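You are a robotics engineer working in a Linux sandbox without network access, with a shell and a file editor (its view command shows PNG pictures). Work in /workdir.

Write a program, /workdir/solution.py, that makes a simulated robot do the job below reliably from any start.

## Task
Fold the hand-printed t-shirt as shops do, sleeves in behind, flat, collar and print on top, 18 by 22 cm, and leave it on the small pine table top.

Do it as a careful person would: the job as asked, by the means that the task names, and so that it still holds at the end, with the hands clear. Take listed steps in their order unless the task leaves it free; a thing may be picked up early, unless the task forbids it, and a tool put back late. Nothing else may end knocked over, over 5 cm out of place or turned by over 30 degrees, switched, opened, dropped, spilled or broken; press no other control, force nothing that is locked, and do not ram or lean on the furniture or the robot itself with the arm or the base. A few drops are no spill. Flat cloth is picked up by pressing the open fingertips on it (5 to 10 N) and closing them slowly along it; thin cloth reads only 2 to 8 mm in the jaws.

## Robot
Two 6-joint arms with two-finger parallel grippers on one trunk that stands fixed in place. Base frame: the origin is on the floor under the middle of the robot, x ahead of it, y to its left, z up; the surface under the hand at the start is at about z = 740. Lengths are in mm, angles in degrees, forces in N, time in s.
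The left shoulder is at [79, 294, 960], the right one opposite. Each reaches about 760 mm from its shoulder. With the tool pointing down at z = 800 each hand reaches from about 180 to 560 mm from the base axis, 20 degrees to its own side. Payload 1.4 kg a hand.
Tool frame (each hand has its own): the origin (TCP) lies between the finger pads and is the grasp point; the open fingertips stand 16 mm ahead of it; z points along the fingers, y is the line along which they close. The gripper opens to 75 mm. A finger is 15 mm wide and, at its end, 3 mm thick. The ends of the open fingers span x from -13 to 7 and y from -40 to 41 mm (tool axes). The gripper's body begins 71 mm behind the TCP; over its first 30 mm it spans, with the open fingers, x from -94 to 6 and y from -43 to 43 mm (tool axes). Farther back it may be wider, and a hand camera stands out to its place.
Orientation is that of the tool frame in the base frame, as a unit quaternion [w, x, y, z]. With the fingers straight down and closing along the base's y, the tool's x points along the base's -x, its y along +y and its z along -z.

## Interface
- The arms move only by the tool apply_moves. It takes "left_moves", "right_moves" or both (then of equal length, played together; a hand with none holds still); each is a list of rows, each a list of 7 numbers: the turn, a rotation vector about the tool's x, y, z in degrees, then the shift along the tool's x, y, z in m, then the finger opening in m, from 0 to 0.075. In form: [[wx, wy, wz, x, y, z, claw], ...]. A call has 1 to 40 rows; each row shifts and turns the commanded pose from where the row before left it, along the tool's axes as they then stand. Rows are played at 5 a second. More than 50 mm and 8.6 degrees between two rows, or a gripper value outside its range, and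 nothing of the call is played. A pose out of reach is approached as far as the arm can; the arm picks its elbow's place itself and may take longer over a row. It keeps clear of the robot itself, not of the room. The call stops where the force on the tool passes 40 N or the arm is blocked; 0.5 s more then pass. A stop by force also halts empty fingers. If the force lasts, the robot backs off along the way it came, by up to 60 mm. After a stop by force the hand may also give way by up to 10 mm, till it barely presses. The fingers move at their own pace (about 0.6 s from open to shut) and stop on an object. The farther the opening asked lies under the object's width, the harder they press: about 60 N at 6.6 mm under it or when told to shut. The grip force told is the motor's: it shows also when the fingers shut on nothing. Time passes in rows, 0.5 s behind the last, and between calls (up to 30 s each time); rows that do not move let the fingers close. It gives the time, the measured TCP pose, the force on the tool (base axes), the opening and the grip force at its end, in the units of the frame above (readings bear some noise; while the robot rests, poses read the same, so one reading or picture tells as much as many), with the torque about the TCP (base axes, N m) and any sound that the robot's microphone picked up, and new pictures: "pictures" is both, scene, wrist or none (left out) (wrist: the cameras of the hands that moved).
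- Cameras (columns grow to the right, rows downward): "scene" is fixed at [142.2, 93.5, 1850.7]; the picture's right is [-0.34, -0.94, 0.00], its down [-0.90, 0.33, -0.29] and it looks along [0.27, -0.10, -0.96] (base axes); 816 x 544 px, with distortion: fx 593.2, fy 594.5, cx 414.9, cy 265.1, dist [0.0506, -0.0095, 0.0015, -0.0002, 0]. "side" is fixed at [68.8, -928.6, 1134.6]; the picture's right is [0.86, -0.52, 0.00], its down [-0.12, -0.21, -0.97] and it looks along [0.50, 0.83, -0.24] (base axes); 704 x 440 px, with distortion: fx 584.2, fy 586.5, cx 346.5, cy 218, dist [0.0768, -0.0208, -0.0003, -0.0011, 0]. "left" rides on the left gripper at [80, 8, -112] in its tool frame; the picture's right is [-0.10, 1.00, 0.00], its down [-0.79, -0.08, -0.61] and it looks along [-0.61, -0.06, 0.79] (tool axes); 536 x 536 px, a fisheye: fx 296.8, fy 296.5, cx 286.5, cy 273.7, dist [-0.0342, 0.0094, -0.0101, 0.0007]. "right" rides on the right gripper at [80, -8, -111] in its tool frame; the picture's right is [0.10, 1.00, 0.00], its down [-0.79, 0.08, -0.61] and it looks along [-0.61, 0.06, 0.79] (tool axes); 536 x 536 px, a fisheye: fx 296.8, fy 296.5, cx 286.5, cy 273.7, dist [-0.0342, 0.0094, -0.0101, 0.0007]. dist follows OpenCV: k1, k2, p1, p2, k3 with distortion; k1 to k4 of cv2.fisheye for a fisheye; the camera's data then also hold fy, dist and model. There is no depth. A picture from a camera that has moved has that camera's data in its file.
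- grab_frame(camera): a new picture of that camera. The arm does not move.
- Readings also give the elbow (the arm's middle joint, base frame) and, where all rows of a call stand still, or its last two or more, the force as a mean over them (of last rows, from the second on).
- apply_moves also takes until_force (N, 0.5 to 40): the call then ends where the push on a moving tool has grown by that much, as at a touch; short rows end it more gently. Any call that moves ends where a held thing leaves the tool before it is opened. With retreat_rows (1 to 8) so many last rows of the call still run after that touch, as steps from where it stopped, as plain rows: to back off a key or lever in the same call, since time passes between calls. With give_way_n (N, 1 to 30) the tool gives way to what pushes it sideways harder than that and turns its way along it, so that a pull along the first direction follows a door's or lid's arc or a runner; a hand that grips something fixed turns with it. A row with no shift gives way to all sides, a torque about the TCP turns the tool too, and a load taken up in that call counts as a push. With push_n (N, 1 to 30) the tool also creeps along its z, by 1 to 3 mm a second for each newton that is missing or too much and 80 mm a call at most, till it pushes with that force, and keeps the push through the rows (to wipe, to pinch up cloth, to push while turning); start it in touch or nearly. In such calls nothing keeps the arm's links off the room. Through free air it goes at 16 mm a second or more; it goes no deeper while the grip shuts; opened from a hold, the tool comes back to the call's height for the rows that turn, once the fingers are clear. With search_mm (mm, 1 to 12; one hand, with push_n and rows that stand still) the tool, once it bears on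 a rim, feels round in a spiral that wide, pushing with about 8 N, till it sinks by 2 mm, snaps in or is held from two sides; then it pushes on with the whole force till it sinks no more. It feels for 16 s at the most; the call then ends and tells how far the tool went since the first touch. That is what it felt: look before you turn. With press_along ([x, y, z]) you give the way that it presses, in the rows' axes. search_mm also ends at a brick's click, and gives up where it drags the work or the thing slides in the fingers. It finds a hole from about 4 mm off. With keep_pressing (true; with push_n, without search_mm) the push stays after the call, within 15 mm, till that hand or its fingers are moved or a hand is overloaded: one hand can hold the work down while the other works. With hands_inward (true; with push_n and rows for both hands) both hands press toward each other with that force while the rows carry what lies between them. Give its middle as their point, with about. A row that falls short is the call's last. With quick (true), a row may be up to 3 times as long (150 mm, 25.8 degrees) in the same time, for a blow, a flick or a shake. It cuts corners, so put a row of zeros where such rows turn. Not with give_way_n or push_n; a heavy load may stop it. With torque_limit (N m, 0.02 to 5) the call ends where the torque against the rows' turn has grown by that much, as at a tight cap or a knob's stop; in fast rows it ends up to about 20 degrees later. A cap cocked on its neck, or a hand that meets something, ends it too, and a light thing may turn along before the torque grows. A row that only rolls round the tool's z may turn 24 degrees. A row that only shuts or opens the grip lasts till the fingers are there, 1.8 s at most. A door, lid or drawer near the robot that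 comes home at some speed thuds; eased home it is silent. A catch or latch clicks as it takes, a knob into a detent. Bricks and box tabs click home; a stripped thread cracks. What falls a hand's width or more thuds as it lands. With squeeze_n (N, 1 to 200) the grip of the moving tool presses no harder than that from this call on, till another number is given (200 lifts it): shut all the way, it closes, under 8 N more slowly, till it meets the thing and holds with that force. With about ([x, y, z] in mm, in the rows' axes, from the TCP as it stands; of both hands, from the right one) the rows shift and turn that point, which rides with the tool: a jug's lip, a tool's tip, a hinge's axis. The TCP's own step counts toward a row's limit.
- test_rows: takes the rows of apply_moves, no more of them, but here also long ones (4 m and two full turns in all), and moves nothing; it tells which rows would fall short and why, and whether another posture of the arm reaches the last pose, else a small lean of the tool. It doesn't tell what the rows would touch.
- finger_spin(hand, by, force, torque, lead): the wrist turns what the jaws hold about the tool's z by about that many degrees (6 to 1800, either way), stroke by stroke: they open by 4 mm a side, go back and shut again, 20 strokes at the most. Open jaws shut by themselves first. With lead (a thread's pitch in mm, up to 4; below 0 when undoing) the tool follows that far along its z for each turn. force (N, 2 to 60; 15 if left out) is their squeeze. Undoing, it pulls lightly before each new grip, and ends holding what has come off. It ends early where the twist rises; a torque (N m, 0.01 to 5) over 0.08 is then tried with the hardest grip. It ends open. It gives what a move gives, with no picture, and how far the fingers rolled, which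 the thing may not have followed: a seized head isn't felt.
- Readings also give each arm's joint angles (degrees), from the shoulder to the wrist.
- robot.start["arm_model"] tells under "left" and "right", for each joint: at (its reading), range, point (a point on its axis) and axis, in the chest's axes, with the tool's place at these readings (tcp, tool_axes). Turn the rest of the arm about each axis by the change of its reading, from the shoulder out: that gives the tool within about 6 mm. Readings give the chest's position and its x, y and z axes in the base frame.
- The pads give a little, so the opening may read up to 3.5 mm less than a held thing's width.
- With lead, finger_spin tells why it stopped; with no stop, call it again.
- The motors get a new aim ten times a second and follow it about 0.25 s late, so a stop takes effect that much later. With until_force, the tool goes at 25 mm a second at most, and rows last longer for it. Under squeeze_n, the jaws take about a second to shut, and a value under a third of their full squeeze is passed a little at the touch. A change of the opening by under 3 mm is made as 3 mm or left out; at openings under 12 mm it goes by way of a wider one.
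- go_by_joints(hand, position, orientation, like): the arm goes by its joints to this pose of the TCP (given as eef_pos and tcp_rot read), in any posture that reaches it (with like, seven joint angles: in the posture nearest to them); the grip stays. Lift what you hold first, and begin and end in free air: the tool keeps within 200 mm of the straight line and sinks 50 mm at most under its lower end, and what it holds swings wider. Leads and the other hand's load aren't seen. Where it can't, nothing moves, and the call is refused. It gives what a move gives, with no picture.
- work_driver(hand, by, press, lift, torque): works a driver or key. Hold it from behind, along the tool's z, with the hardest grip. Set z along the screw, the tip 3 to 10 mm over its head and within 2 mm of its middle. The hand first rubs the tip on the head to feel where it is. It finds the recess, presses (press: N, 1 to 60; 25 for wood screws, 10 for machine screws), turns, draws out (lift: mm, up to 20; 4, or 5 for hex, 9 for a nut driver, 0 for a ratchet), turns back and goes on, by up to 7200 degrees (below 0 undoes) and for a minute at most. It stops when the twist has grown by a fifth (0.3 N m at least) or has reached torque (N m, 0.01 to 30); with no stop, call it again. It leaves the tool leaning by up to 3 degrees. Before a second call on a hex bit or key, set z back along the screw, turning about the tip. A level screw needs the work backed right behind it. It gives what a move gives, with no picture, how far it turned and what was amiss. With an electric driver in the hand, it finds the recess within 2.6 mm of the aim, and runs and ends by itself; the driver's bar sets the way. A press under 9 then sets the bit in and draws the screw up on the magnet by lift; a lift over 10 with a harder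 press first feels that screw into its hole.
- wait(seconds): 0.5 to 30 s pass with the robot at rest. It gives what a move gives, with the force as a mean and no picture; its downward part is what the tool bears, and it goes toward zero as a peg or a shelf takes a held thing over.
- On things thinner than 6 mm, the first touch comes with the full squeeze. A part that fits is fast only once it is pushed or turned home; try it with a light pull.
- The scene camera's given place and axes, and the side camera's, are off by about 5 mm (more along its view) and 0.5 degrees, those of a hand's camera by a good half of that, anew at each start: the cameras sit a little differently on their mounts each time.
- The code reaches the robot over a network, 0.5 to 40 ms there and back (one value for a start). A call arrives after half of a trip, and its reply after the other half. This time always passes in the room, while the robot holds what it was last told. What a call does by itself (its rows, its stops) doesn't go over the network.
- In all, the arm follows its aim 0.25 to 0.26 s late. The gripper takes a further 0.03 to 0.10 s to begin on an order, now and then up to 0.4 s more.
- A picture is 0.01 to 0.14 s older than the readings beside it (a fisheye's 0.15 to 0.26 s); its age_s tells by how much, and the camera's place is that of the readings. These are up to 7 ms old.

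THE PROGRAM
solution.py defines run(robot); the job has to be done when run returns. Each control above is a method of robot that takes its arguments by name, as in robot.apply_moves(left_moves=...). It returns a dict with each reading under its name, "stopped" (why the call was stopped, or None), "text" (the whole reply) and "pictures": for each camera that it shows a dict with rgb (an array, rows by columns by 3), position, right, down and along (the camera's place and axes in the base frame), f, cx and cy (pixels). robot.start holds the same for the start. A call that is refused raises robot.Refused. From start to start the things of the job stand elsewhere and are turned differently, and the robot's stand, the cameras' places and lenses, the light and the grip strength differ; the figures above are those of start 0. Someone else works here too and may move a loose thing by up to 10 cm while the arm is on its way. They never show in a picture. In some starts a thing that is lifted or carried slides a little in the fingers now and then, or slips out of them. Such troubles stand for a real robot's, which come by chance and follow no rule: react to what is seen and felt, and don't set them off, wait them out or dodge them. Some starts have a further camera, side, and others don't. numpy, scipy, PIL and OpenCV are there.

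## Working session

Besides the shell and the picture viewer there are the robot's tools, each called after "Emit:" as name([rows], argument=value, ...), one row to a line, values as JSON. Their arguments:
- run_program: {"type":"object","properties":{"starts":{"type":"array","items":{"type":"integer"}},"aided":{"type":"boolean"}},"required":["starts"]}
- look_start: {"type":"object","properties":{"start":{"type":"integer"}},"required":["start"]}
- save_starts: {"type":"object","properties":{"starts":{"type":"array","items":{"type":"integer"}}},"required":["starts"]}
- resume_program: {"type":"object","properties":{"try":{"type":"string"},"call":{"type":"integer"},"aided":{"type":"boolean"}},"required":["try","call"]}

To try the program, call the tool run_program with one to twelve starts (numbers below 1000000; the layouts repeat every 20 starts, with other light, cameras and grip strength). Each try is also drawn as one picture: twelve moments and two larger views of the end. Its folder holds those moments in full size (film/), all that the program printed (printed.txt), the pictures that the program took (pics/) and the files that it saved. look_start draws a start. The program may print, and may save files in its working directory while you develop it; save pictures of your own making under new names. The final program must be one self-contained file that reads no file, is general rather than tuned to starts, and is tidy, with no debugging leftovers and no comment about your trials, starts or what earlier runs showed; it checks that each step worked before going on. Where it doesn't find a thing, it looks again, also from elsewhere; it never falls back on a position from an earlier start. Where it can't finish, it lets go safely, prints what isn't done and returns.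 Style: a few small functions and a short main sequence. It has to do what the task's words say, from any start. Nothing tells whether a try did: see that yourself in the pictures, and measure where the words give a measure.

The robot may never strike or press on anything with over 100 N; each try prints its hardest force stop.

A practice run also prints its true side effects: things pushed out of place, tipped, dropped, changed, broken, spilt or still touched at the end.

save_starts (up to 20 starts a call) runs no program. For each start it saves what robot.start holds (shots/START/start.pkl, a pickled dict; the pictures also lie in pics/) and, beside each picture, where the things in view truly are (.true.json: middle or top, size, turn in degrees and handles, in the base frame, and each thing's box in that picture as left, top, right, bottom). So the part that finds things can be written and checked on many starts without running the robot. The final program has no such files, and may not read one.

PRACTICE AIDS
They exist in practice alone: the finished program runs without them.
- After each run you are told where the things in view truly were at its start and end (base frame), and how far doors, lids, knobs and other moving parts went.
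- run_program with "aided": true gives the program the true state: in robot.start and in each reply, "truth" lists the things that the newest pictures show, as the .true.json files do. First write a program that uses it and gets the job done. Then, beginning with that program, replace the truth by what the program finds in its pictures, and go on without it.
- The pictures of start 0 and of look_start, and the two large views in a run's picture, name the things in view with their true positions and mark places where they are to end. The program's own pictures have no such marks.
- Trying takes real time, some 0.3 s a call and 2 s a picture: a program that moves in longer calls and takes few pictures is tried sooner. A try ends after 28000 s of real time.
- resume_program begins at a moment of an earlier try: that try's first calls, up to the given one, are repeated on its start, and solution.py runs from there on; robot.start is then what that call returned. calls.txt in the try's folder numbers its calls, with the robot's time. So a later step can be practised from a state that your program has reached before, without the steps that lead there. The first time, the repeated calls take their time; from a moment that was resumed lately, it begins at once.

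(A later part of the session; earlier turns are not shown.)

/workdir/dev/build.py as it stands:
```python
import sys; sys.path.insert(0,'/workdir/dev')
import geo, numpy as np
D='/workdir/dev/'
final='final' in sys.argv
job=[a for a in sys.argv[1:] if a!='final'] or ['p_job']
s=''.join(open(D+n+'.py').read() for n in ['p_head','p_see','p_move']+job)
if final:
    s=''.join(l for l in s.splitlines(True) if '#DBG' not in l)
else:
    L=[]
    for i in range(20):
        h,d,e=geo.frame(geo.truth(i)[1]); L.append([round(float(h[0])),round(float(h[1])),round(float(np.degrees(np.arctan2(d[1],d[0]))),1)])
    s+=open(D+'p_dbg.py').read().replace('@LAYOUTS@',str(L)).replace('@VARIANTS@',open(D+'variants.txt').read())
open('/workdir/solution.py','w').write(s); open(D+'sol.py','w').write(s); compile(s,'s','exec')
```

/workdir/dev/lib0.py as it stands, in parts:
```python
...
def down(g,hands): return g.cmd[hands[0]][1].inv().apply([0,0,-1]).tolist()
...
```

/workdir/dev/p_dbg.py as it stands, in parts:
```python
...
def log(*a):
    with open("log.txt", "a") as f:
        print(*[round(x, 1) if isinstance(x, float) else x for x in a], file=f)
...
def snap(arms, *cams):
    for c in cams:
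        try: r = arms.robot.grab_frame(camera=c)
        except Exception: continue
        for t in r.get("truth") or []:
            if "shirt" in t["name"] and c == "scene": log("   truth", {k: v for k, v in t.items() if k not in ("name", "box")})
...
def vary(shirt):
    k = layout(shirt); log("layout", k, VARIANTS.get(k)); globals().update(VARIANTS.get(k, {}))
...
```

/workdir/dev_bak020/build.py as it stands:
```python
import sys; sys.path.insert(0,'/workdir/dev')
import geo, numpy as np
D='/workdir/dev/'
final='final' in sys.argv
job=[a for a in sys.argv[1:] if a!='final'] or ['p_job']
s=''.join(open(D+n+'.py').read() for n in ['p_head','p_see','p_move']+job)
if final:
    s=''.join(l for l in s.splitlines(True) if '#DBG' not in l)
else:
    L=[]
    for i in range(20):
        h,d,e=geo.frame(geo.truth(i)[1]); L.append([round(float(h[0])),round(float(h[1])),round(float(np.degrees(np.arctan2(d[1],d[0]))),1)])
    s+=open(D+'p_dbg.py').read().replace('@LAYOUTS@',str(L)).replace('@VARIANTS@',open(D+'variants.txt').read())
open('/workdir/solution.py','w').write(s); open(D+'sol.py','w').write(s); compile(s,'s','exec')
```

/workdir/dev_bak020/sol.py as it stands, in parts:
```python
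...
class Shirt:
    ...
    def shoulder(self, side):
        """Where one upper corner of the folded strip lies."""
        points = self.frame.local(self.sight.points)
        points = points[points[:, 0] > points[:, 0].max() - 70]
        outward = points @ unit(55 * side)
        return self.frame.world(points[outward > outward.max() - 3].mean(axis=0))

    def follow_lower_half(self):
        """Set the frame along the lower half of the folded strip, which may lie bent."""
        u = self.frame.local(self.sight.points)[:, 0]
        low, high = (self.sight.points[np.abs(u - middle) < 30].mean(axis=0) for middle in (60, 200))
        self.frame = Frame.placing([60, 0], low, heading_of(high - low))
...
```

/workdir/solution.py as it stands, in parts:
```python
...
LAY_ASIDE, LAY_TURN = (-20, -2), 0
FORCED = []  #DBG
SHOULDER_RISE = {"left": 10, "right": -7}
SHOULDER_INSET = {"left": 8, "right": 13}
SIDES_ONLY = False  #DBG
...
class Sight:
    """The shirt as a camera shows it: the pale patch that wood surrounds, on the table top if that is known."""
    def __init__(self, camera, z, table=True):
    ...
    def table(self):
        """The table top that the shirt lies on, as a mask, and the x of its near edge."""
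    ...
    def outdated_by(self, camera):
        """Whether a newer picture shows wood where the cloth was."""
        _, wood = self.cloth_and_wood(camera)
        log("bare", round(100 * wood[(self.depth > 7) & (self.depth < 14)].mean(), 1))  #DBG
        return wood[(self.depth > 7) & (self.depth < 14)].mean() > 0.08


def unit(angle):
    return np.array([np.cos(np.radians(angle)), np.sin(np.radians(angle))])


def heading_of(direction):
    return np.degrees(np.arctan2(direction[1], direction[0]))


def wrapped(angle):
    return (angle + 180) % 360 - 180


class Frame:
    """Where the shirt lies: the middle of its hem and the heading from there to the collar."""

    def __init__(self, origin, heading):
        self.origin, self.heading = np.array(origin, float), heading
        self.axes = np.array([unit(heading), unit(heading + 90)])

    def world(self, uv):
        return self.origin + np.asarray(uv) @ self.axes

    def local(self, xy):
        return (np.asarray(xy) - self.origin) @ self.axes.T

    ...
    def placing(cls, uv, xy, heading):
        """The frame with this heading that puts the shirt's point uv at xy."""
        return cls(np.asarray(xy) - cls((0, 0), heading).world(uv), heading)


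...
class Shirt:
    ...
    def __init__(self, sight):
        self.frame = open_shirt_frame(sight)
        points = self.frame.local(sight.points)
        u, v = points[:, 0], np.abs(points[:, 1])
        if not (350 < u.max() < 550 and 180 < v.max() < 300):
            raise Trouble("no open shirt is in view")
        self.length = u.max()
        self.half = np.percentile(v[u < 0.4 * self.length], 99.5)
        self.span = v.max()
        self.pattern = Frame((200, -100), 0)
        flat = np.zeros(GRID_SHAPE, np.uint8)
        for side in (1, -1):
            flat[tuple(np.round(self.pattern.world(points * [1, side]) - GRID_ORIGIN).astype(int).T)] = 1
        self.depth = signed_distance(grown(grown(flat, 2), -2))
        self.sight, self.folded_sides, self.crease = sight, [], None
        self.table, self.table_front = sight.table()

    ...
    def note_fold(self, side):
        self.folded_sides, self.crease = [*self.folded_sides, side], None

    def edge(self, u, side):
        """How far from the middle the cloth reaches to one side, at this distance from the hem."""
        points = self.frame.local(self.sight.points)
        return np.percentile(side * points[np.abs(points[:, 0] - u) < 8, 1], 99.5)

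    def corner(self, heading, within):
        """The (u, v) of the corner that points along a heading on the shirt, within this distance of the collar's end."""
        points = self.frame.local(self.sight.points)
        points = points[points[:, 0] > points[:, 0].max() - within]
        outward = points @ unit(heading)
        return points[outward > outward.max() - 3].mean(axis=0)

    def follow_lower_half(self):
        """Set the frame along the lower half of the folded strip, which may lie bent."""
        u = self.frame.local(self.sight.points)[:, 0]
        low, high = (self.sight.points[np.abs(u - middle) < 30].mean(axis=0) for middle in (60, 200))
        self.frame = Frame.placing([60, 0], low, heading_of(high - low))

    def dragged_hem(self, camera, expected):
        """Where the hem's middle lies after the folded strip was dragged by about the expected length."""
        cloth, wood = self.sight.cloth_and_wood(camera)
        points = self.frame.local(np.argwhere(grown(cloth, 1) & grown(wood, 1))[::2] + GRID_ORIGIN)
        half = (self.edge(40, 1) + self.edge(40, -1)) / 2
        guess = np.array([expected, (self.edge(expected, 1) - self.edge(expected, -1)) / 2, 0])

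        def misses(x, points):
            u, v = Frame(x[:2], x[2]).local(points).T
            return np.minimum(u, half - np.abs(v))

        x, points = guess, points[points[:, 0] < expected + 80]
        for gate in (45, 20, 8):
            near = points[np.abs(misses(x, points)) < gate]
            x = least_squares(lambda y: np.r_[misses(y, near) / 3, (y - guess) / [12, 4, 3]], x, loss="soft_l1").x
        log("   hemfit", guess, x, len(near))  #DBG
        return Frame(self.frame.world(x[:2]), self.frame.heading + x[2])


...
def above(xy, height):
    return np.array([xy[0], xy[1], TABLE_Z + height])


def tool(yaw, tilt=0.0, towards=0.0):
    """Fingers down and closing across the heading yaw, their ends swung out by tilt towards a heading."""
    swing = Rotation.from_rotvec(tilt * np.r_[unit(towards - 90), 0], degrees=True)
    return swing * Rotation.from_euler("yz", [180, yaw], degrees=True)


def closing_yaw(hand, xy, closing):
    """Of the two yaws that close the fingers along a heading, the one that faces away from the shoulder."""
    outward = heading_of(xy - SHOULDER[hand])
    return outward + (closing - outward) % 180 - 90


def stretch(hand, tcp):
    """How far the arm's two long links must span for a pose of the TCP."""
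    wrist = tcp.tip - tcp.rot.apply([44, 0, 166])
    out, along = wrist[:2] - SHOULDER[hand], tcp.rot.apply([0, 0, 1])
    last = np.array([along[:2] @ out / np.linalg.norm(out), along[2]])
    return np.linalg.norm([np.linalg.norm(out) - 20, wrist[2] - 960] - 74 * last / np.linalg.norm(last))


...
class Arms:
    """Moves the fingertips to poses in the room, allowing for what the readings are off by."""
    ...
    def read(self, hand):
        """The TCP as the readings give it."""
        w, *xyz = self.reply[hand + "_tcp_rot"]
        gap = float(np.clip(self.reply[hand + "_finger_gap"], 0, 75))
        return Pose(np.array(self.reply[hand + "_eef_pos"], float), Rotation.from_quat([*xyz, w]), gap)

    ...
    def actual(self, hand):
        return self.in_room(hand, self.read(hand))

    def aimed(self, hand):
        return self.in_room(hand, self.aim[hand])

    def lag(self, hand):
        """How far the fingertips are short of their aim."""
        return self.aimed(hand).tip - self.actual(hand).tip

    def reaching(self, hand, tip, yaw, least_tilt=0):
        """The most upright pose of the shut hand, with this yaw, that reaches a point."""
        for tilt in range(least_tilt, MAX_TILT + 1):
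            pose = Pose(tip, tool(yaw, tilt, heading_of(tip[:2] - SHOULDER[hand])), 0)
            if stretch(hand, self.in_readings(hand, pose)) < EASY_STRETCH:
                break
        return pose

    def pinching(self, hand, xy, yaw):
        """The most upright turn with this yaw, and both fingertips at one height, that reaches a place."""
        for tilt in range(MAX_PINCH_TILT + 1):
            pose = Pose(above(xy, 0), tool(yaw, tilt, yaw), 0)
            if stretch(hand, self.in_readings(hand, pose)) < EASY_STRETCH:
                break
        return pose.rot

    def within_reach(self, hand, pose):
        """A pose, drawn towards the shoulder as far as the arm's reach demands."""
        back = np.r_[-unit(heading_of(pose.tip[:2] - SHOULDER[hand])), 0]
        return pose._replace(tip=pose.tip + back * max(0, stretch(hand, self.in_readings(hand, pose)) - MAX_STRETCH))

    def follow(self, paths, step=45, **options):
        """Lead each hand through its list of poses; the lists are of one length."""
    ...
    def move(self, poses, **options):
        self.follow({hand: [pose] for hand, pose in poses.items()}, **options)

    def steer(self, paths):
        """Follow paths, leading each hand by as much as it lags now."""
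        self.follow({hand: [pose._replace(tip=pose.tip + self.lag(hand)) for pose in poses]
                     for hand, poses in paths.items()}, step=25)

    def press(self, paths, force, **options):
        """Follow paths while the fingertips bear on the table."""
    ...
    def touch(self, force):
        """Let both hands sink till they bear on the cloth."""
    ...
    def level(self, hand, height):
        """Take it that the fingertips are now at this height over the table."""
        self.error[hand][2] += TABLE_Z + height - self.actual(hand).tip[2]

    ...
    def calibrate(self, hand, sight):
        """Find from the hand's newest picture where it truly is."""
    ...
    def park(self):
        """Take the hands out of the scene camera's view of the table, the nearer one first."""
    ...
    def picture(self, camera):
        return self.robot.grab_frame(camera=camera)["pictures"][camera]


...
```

View /workdir/dev/a.png

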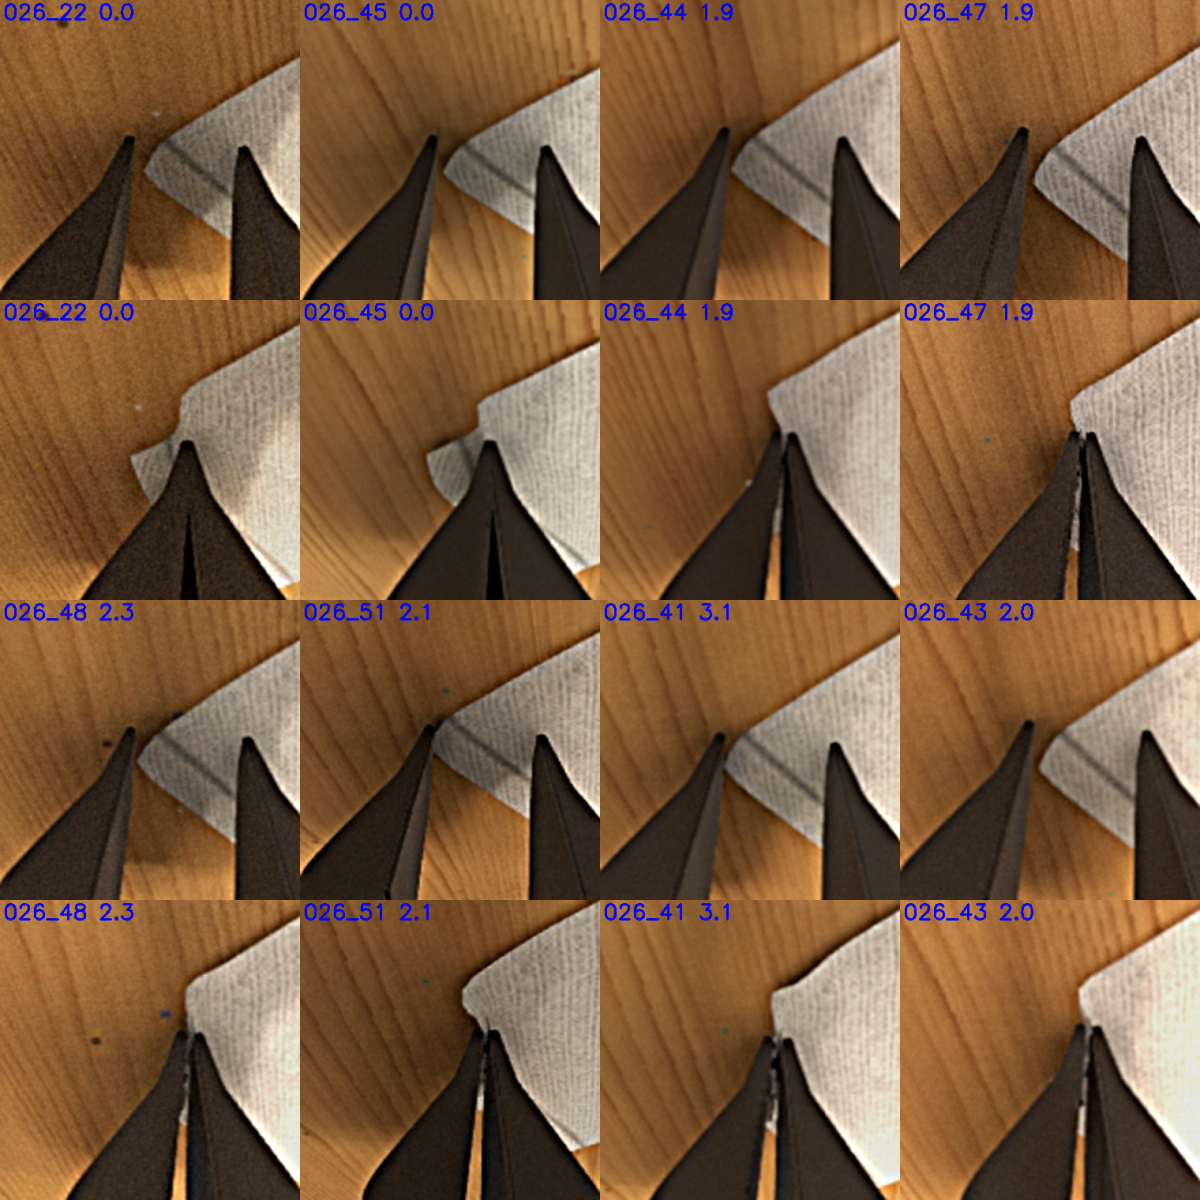

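```bash
cd /workdir && mkdir -p dev_bak026 && cp dev/p_*.py dev_bak026/ && cat > dev/p_head.py <<'E'
"""Shop-fold a t-shirt that lies back up on the table.

Each side is laid over the back with its sleeve, and then the chest over the hem. Before each fold
the shirt is slid to where both hands reach it, and after each step it is looked at again.

Lengths are in mm, angles in degrees and forces in N. Places on the shirt are (u, v): u runs from
the middle of the hem to the collar, v across it to the left.
"""
from collections import namedtuple
from contextlib import suppress
from functools import partial

import cv2
import numpy as np
from scipy import ndimage
from scipy.optimize import least_squares
from scipy.spatial.transform import Rotation

Pose = namedtuple("Pose", "tip rot gap")
Grip = namedtuple("Grip", "outer inward opening rot")    # where the outer finger starts, and the way it closes
Hold = namedtuple("Hold", "u v pulled yaw")    # the point of the cloth in a hand, and how far the pinch pulled it out
Place = namedtuple("Place", "middle heading spots swerve lean back", defaults=[0, 0, 0])
SideFold = namedtuple("SideFold", "side bite dip allowance sweep_height")

# The job
WIDTH, LENGTH, TOLERANCE = 180.0, 220.0, 20
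PRINT_REACH = 117    # how far from the last fold the print shows when nothing lies on it
TABLE_Z = 740.0
WORK_MIDDLE = np.array([450.0, -70.0])
OVERHANG_X = 220    # cloth is looked for from here on, even if the table begins farther off
GRID_ORIGIN, GRID_SHAPE = np.array([50.0, -750.0]), (900, 1300)    # top view, 1 mm a pixel

# The robot
HANDS = ("left", "right")
SIDE = {"left": 1, "right": -1}
SHOULDER = {"left": np.array([60.0, 300.0]), "right": np.array([60.0, -300.0])}
TIP = np.array([-3.0, 0.0, 16.0])    # middle of the fingertips, tool axes
CAMERA_END = np.array([105.0, 0.0, -112.0])    # outer end of a hand's camera, tool axes
STAND_FRONT, STAND_TOP = 145, 890    # with room to spare
PARK, LOOKOUT = np.array([200.0, 520.0, 1000.0]), np.array([300.0, 120.0, 1040.0])    # of the left hand
EASY_STRETCH, MAX_STRETCH = 492, 503
MAX_TILT, MAX_PINCH_TILT = 36, 20
STIFFNESS = 0.7    # of an arm, N per mm
FIRST_LEEWAY = np.array([10, 10, 10, 4, 4, 4.0])    # how far a hand may be from its readings: shift, turn
LATER_LEEWAY = np.array([6, 6, 6, 1, 1, 1.0])
SLIDE_FORCE, PINCH_FORCE, PAT_FORCE = 2, 7.5, 8

# The side folds, for which the left hand takes the hem and the right one the cuff. The outer finger
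# starts at bite from the cloth's corner; dip rolls it down where the arm's give would lift it.
FIRST_SIDE = SideFold(side=-1, bite={"left": (0, -5), "right": (4.5, 0)}, dip={"left": 0, "right": 0},
                      allowance={"left": 3, "right": 6}, sweep_height={"left": 17, "right": 15})
SECOND_SIDE = SideFold(side=1, bite={"left": (0, -5), "right": (8, -3)}, dip={"left": 0, "right": 3},
                       allowance={"left": -15, "right": -7}, sweep_height={"left": 21, "right": 19})
HEM_U = 30
OUTWARD = {"left": 90, "right": 76}    # headings on the shirt: square to the body's edge, and down the sleeve
OPENING = {"left": 30, "right": 33}
LET_GO_ANGLE = {"left": 140, "right": 160}    # of the swing about the crease
SLACK = {"left": 14, "right": 24}    # given to the cloth late in that swing, so that it drags nothing
RUN_UP = {"left": 22, "right": 32}
SWEEP_LINES = ({"left": 8, "right": -12}, {"right": -34})    # along u, from where the hands held the cloth

# The last fold
SHOULDER_BITE = {"left": (10, 8), "right": (-7, -13)}    # from the strip's upper corners
LIFT_X, LIFT_HEIGHT = 275, 230
LAY_ANGLES, LAY_ASIDE = (90, 160), (-20, -3)    # the swing about the crease, and its v at either end
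SPREAD, FOLD_ALLOWANCE = 4, 12
RELEASE_GAP, FOLLOW_THROUGH = 24, np.array([-50, 0, -10])
STROKE_HEIGHTS = (33, 29, 25)
STROKE_LEAN = {"left": -80, "right": 30}
PATS = ((90, 68), (-18, 68), (28, 55), (-25, 34), (100, 34))


class Trouble(Exception):
    """The job cannot go on."""


class Mishap(Trouble):
    """A step went wrong, but may be tried again."""


class Slip(Mishap):
    """The cloth has left a hand."""

E
cat > dev/p_job.py <<'E'


# ---------------------------------------------------------------- handling the cloth

def see(arms, read, table=True):
    """Read a sight of the shirt, taken with the hands aside; failing that, look again, also with the hands' cameras."""
    for camera in ("scene", "scene", *HANDS):
        arms.park()
        if camera in HANDS:
            arms.move({camera: Pose(LOOKOUT * [1, SIDE[camera], 1], tool(0, 15), 75)}, pictures="none")
        try:
            return read(Sight(arms.picture(camera), TABLE_Z + 3, table))
        except Trouble as trouble:
            print(f"In the {camera} camera's picture, {trouble}.")
    raise Trouble("the shirt was not found as it should lie")


def look(arms, shirt):
    """See where the shirt lies now, and that it has the shape it should have."""
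    see(arms, shirt.locate, shirt.table)


def set_down(arms, shirt, pose_at, hover, low, force):
    """Bring both hands down on the cloth along pose_at(hand, height).

    They check their aim at the height hover, and feel their way from low on.
    """
    def poses(height):
        return {hand: arms.within_reach(hand, pose_at(hand, height)) for hand in HANDS}

    arms.move(poses(100))
    arms.move(poses(hover), step=25, pictures="wrist")
    if shirt.sight.outdated_by(arms.picture("scene")):
        raise Mishap("the shirt has been moved")
    for hand in HANDS:
        arms.calibrate(hand, shirt.sight)
    arms.steer({hand: [pose] for hand, pose in poses(low).items()})
    arms.touch(force)


def slide(arms, shirt, place):
    """Press the shut hands on the shirt near its leading edges, and slide it to a place."""
    start, middle = shirt.frame, np.array([shirt.length / 2, 0])
    turn, shift = wrapped(place.heading - start.heading), place.middle - start.world(middle)

    def spot(hand, share):
        way = start.world(middle) + share * shift + [place.swerve * np.sin(np.pi * share), 0]
        return Frame.placing(middle, way, start.heading + share * turn).world(place.spots[hand])

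    def pose(hand, share, height, lead=0.0):
        yaw = turn * (share - 0.5) / 2 - 62 * SIDE[hand]
        return arms.reaching(hand, above(spot(hand, share) + lead, height), yaw, int(place.lean * share ** 2))

    log("slide", place.middle, place.heading)  #DBG
    set_down(arms, shirt, lambda hand, height: pose(hand, 0, height), 80, 14, SLIDE_FORCE)
    off = {hand: arms.actual(hand).tip[:2] - spot(hand, 0) for hand in HANDS}
    travel = max(np.linalg.norm(spot(hand, 1) - spot(hand, 0)) for hand in HANDS)
    shares = np.linspace(0, 1, 3 + int(travel / 14))[1:]
    for part in np.array_split(shares, 1 + len(shares) // 6) + [1 - place.back * np.array([0, 0.5, 1, 1])]:
        arms.press({hand: [pose(hand, share, arms.aimed(hand).tip[2] - TABLE_Z, off[hand] + arms.lag(hand)[:2])
                           for share in part] for hand in HANDS}, SLIDE_FORCE)
    shirt.frame = Frame.placing(middle, place.middle, place.heading)
    look(arms, shirt)


def pinch(arms, shirt, grips, follow, thickness):
    """Pinch up cloth of this thickness with both hands, and give where each inner finger truly came down.

    While a hand shuts, it moves inward by the share follow of half its opening.
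    """
    half = {hand: grip.inward * grip.opening / 2 for hand, grip in grips.items()}

    def pose(hand, height):
        return Pose(above(grips[hand].outer + half[hand], height), grips[hand].rot, grips[hand].opening)

    def closing(hand, share):
        aim = arms.aimed(hand)
        return Pose(aim.tip + np.r_[half[hand], 0] * follow * share, aim.rot, grips[hand].opening * (1 - share))

    set_down(arms, shirt, pose, 30, 8, PINCH_FORCE)
    arms.press({hand: [arms.aimed(hand)] for hand in HANDS}, PINCH_FORCE, pictures="wrist")
    for hand in HANDS:
        arms.calibrate(hand, shirt.sight)
        log("   miss", hand, arms.actual(hand).tip - pose(hand, 0).tip, "stretch", stretch(hand, arms.read(hand)), "tilt", np.degrees(np.arccos(-arms.actual(hand).rot.apply([0, 0, 1])[2])))  #DBG
        arms.level(hand, thickness)
    inner = {hand: arms.actual(hand).tip[:2] + half[hand] for hand in HANDS}
    arms.press({hand: [closing(hand, share) for share in (0.3, 0.55, 1, 1, 1, 1)] for hand in HANDS}, PINCH_FORCE)
    log("   GAPS", [arms.read(hand).gap for hand in HANDS]); snap(arms, *HANDS)  #DBG
    if len(shirt.folded_sides) in FORCED: FORCED.remove(len(shirt.folded_sides)); raise Mishap("forced")  #DBG
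    if min(arms.read(hand).gap for hand in HANDS) < 0.7 * thickness:
        raise Mishap("a hand did not catch the cloth")
    return inner


def lift(arms, paths, **options):
    """Carry the pinched cloth up along paths; should it slip from a hand, the other one puts it back."""
    try:
        arms.follow(paths, **options)
    except Slip:
        arms.move({hand: poses[0] for hand, poses in paths.items()}, step=25)
        raise


def lay(arms, paths, **options):
    """Carry the pinched cloth down to the ends of paths, even if it slips from a hand on the way."""
    with suppress(Slip):
        arms.follow(paths, **options)
    with suppress(Slip):
        arms.follow({hand: [poses[-1]] * 2 for hand, poses in paths.items()}, **options)


def sweep(arms, strokes, heights, pose_at):
    """Stroke with shut fingers from one place to another, low over the cloth, which unrolls a curled edge."""
    def pose(hand, share, rise=0):
        start, end = strokes[hand]
        return pose_at(hand, above(start + share * (end - start), heights[hand] + rise))

    arms.rise(max(heights.values()) + 50)
    arms.follow({hand: [pose(hand, 0, rise) for rise in (55, 30, 30)] for hand in strokes})
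    for rise in (10, 0):
        arms.steer({hand: [pose(hand, 0, rise)] * 2 for hand in strokes})
    for shares in ((0.15, 0.3), (0.45, 0.6), (0.8, 1, 1)):
        arms.steer({hand: [pose(hand, share) for share in shares] for hand in strokes})
    # Backing off takes the pull off a cuff that a finger may have got into.
    back = {hand: 1 - 20 / np.linalg.norm(end - start) for hand, (start, end) in strokes.items()}
    arms.steer({hand: [pose(hand, back[hand], rise) for rise in (10, 35)] for hand in strokes})


def let_go(arms):
    """Lift the hands off the table, open them and take them up."""
    with suppress(Slip):
        arms.rise(25)
    arms.rise(25, gap=40)
    arms.rise(115)


# ---------------------------------------------------------------- folding

def take_side(arms, shirt, fold):
    """Pinch up one side at its hem and its cuff; gives each hand's Hold, with v counted towards that side."""
    frame = shirt.frame.towards(fold.side)
    edges = {"left": np.array([HEM_U, shirt.edge(HEM_U, fold.side)]),
             "right": frame.local(shirt.corner(OUTWARD["right"] * fold.side, 200))}
    grips, yaws = {}, {}
    for hand in HANDS:
        outer, inward = frame.world(edges[hand] + fold.bite[hand]), -unit(OUTWARD[hand]) @ frame.axes
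        yaws[hand] = closing_yaw(hand, outer, heading_of(inward))
        dip = Rotation.from_rotvec(fold.dip[hand] * np.cross([*inward, 0], [0, 0, 1]), degrees=True)
        grips[hand] = Grip(outer, inward, OPENING[hand],
                           dip * arms.pinching(hand, outer + inward * OPENING[hand] / 2, yaws[hand]))
    holds = {}
    for hand, inner in pinch(arms, shirt, grips, follow=1, thickness=1).items():
        u, v = frame.local(inner)
        pleat = max(0, shirt.reach[hand] - edges[hand][1] - 4)
        holds[hand] = Hold(u, v + pleat, frame.local(arms.actual(hand).tip[:2])[1] - v, yaws[hand])
    return holds


def fold_side(arms, shirt, fold):
    """Swing one side with its sleeve over onto the back, and stroke it flat."""
    holds = take_side(arms, shirt, fold)
    frame = shirt.frame.towards(fold.side)
    crease = {hand: shirt.next_crease(holds[hand].u) + fold.allowance[hand] for hand in HANDS}
    log("   crease", np.array(list(crease.values())), np.array(list(holds.values())).ravel())  #DBG

    def place(hand, v, du=0):
        return frame.world([holds[hand].u + du, v + holds[hand].pulled])

    def pose_at(hand, tip):
        return arms.reaching(hand, tip, holds[hand].yaw)

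    def swing(hand, share):
        angle = share * LET_GO_ANGLE[hand]
        radius = holds[hand].v - crease[hand] - SLACK[hand] * max(0, (angle - 90) / 60)
        across, up = unit(angle)
        height = radius * up + (16 * up ** 0.5 if angle < 90 else 8 + 8 * up ** 3)
        return pose_at(hand, above(place(hand, crease[hand] + radius * across), height))

    shares = np.linspace(0, 1, 14)
    lift(arms, {hand: [swing(hand, share) for share in shares[1:9]] for hand in HANDS})
    lay(arms, {hand: [swing(hand, share) for share in shares[9:]] for hand in HANDS})
    arms.follow({hand: [arms.aimed(hand)._replace(gap=65)] * 3 for hand in HANDS})
    start = {hand: frame.local(arms.actual(hand).tip[:2])[1] - holds[hand].pulled + RUN_UP[hand] for hand in HANDS}
    end = {hand: 2 * crease[hand] - shirt.reach[hand] + 12 for hand in HANDS}
    for lines in SWEEP_LINES:
        strokes = {hand: (place(hand, start[hand], du), place(hand, end[hand], du)) for hand, du in lines.items()}
        sweep(arms, strokes, fold.sweep_height, pose_at)
    shirt.note_fold(fold.side)
    look(arms, shirt)


def facing_inward(hand, heading):
    """The turn of a hand that closes along a heading, its body leaning away from the other hand."""
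    return tool(heading + 90 * SIDE[hand], 20, heading + 90 * SIDE[hand])


def take_shoulders(arms, shirt):
    """Pinch up the folded strip at its upper corners; gives half the distance between the hands."""
    corners = {hand: shirt.corner(-55 * SIDE[hand], 70) for hand in HANDS}
    heading = heading_of(corners["right"] - corners["left"]) - 90
    grips = {hand: Grip(Frame(corners[hand], heading).world(SHOULDER_BITE[hand]), -unit(heading), 40,
                        facing_inward(hand, heading)) for hand in HANDS}
    shirt.follow_lower_half()
    log("   shoulders", heading, shirt.frame.heading)  #DBG
    pinch(arms, shirt, grips, follow=0.5, thickness=2)
    return (grips["right"].outer - grips["left"].outer) @ unit(heading + 90) / 2


def fold_in_half(arms, shirt):
    """Lift the strip by its shoulders, which draws the hem within reach, and lay the chest over onto the hem."""
    span = take_shoulders(arms, shirt) + SPREAD

    def paths(way, gap=0):
        return {hand: [Pose(above(shirt.frame.world([u, v - SIDE[hand] * span]), height),
                            facing_inward(hand, shirt.frame.heading), gap) for u, v, height in way] for hand in HANDS}

    taken, aside = np.mean([shirt.frame.local(arms.actual(hand).tip[:2]) for hand in HANDS], axis=0)
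    drawn = shirt.frame.world([taken, 0])[0] - LIFT_X
    lift(arms, paths([(taken + drawn * share ** 2 - 30 * np.sin(np.pi * share), aside * (1 - share), LIFT_HEIGHT * share)
                      for share in [*np.linspace(0, 1, 9)[1:], 1, 1]]), step=25)
    snap(arms, "side")  #DBG
    shirt.follow_hem(arms.picture("scene"), drawn + 0.6 * LIFT_HEIGHT)
    log("   hem", shirt.frame.origin, shirt.frame.heading)  #DBG
    crease, radius = LENGTH + FOLD_ALLOWANCE, shirt.length - 70 - LENGTH
    way = [(crease + (radius - (angle - 90) / 6) * unit(angle)[0], aside, 15 + (radius - 7) * unit(angle)[1])
           for angle, aside in zip(np.linspace(*LAY_ANGLES, 8), np.linspace(*LAY_ASIDE, 8))]
    lay(arms, paths(way), step=25)
    snap(arms, "side")  #DBG
    # Going on with the fingers just open tips the collar over, which would else stay curled back.
    arms.follow(paths([way[-1]] * 3, RELEASE_GAP))
    arms.follow(paths([way[-1] + share * FOLLOW_THROUGH for share in (0.3, 0.6, 1, 1)], RELEASE_GAP))
    snap(arms, "side")  #DBG


def over_packet(arms, packet, hand, tip):
    """The pose of a shut hand over the folded shirt, leaning so that the arms keep apart."""
    rot = tool(-62 * SIDE[hand], 32, packet.frame.heading + 180 + STROKE_LEAN[hand])
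    return arms.within_reach(hand, Pose(tip, rot, 0))


def stroke_collar(arms, packet, height):
    """Stroke the folded shirt from its fold to beyond its collar."""
    strokes = {hand: packet.frame.world([[u, -58 * SIDE[hand]] for u in (packet.length - 50, -15)]) for hand in HANDS}
    sweep(arms, strokes, dict.fromkeys(HANDS, height), partial(over_packet, arms, packet))


def pat(arms, packet):
    """Press the folded shirt flat."""
    for u, v in PATS:
        def poses(*heights):
            spots = {hand: packet.frame.world([u % packet.length, -v * SIDE[hand]]) for hand in HANDS}
            return {hand: [over_packet(arms, packet, hand, above(spots[hand], height)) for height in heights]
                    for hand in HANDS}

        arms.rise(80)
        arms.follow(poses(80, 50, 50))
        arms.steer(poses(10))
        arms.press({hand: [arms.aimed(hand)] * 8 for hand in HANDS}, PAT_FORCE)
        arms.rise(100); arms.robot.wait(seconds=1); snap(arms, "scene")  #DBG


def finish(arms, shirt):
    """Stroke the folded shirt till its collar lies clear of the print, pat it flat and check its size."""
    def measure():
        packet = see(arms, Packet, shirt.table)
        log("PACKET", packet.width, packet.length, packet.print_reach); snap(arms, "side", "scene")  #DBG
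        return packet

    def work_on(packet, step, *args):
        if abs(wrapped(packet.frame.heading - shirt.frame.heading)) > 35:
            return packet
        with suppress(Mishap):
            step(arms, packet, *args)
        return measure()

    packet = measure()
    for height in STROKE_HEIGHTS:
        packet = work_on(packet, stroke_collar, height)
        if packet.print_reach > PRINT_REACH:
            break
    else:
        raise Trouble("the collar and the print do not lie flat on top")
    packet = work_on(packet, pat)
    print(f"The folded shirt measures {packet.width:.0f} by {packet.length:.0f} mm.")
    if max(abs(packet.width - WIDTH), abs(packet.length - LENGTH)) > TOLERANCE:
        raise Trouble("the folded shirt is not of the size asked for")


# ---------------------------------------------------------------- the job

def work_places(shirt):
    """Where the shirt has to lie for each fold so that both hands reach, and by which spots it is slid there."""
    x, y = shirt.frame.world([shirt.length / 2, 0])
    top, half, front = shirt.length, shirt.reach["left"], shirt.table_front
    return (Place([max(np.clip(x, 465, 490), front + 242), np.clip(y, -130, -50)], -70,
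                  {"left": [50, half - 26], "right": [top - 106, 16 - half]}),
            Place([max(322, front + 78), -115], -91, {"left": [25, -43], "right": [top - 56, -43]}),
            Place([max(250, front + 10) + top / 2, 25], -170, {"left": [125, 62], "right": [top - 56, -58]},
                  swerve=max(0, front - 235), lean=28, back=0.07))


def work_at(arms, shirt, place, make_fold, *args):
    """Bring the shirt to a place and make a fold there, starting over after a mishap."""
    for _ in range(6):
        try:
            off = np.linalg.norm(shirt.frame.world([shirt.length / 2, 0]) - place.middle)
            if off < 45 and abs(wrapped(shirt.frame.heading - place.heading)) < 20:
                return make_fold(arms, shirt, *args)
            slide(arms, shirt, place)
        except Mishap as mishap:
            print(f"Trying again: {mishap}.")
            log("MISHAP", mishap); snap(arms, *HANDS)  #DBG
            let_go(arms)
            look(arms, shirt)
    raise Trouble("a fold failed time after time")


def run(robot):
    arms = Arms(robot)
    try:
        shirt = see(arms, Shirt)
        vary(shirt)  #DBG
        first, second, last = work_places(shirt)
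        work_at(arms, shirt, first, fold_side, FIRST_SIDE)
        work_at(arms, shirt, second, fold_side, SECOND_SIDE)
        work_at(arms, shirt, last, fold_in_half)
        finish(arms, shirt)
    except (Trouble, robot.Refused) as trouble:
        print(f"Not done: {trouble}.")
        log("TROUBLE", trouble); snap(arms, "side", "scene")  #DBG
        with suppress(Trouble, robot.Refused):
            let_go(arms)
            arms.park()
    except Exception:  #DBG
        import traceback; log("CRASH", traceback.format_exc())  #DBG
E
python3 - <<'E'
def sub(p,a,b):
    s=open(p).read(); assert s.count(a)==1,(p,a,s.count(a)); open(p,'w').write(s.replace(a,b))
H,S,M,J=['dev/p_%s.py'%n for n in ('head','see','move','job')]
sub(S,'''    def __init__(self, origin, heading):
        self.origin, self.heading = np.array(origin, float), heading
        self.axes = np.array([unit(heading), unit(heading + 90)])
''','''    def __init__(self, origin, heading, side=1):
        self.origin, self.heading = np.array(origin, float), heading
        self.axes = np.array([unit(heading), unit(heading + 90 * side)])

    def towards(self, side):
        """This frame with v counted towards one side."""
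        return Frame(self.origin, self.heading, side)
''')
sub(S,'''        self.half = np.percentile(v[u < 0.4 * self.length], 99.5)
        self.span = v.max()
''','''        self.reach = {"left": np.percentile(v[u < 0.4 * self.length], 99.5), "right": v.max()}    # of body and sleeve
''')
sub(S,'''"""The (u, v) of the corner that points along a heading on the shirt, within this distance of the collar's end."""''',
      '''"""Where the corner lies that points along a heading on the shirt, within this distance of its top."""''')
sub(S,'''        return points[outward > outward.max() - 3].mean(axis=0)
''','''        return self.frame.world(points[outward > outward.max() - 3].mean(axis=0))

    def next_crease(self, u):
        """How far from the middle the next side has to be creased, for the strip to get its width."""
        return np.clip(WIDTH - self.edge(u, self.folded_sides[0]), 80, 100) if self.folded_sides else WIDTH / 2
''')
sub(S,'''    def dragged_hem(self, camera, expected):
        """Where the hem's middle lies after the folded strip was dragged by about the expected length."""''','''    def follow_hem(self, camera, expected):
        """Set the frame at the hem, after the folded strip was dragged by about the expected length."""''')
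sub(S,'''        return Frame(self.frame.world(x[:2]), self.frame.heading + x[2])''','''        self.frame = Frame(self.frame.world(x[:2]), self.frame.heading + x[2])''')
s=open('dev/p_dbg.py').read(); open('dev/p_dbg.py','w').write(s+'\nFORCED = []\n')
open('dev/variants.txt','w').write('{}')
E
python3 dev/build.py && python3 -m pyflakes solution.py; ls dev/*.py | tr '\n' ' '; grep -l "class .*Robot\|class Fake" dev/*.py
```

```text
dev/build.py dev/e1.py dev/e2.py dev/e3.py dev/e4.py dev/ends.py dev/geo.py dev/kin.py dev/lib0.py dev/mont.py dev/p_dbg.py dev/p_head.py dev/p_job.py dev/p_move.py dev/p_see.py dev/p_slide.py dev/seq.py dev/sol.py dev/t1.py dev/t10.py dev/t11.py dev/t12.py dev/t13.py dev/t14.py dev/t15.py dev/t16.py dev/t17.py dev/t18.py dev/t19.py dev/t2.py dev/t20.py dev/t21.py dev/t22.py dev/t23.py dev/t24.py dev/t25.py dev/t26.py dev/t3.py dev/t4.py dev/t5.py dev/t6.py dev/t7.py dev/t8.py dev/t9.py dev/views.py dev/wfit.py dev/wfit2.py dev/x1.py dev/x2.py dev/x2r.py dev/x3.py dev/x3r.py 
python3.13: No module named pyflakes
```

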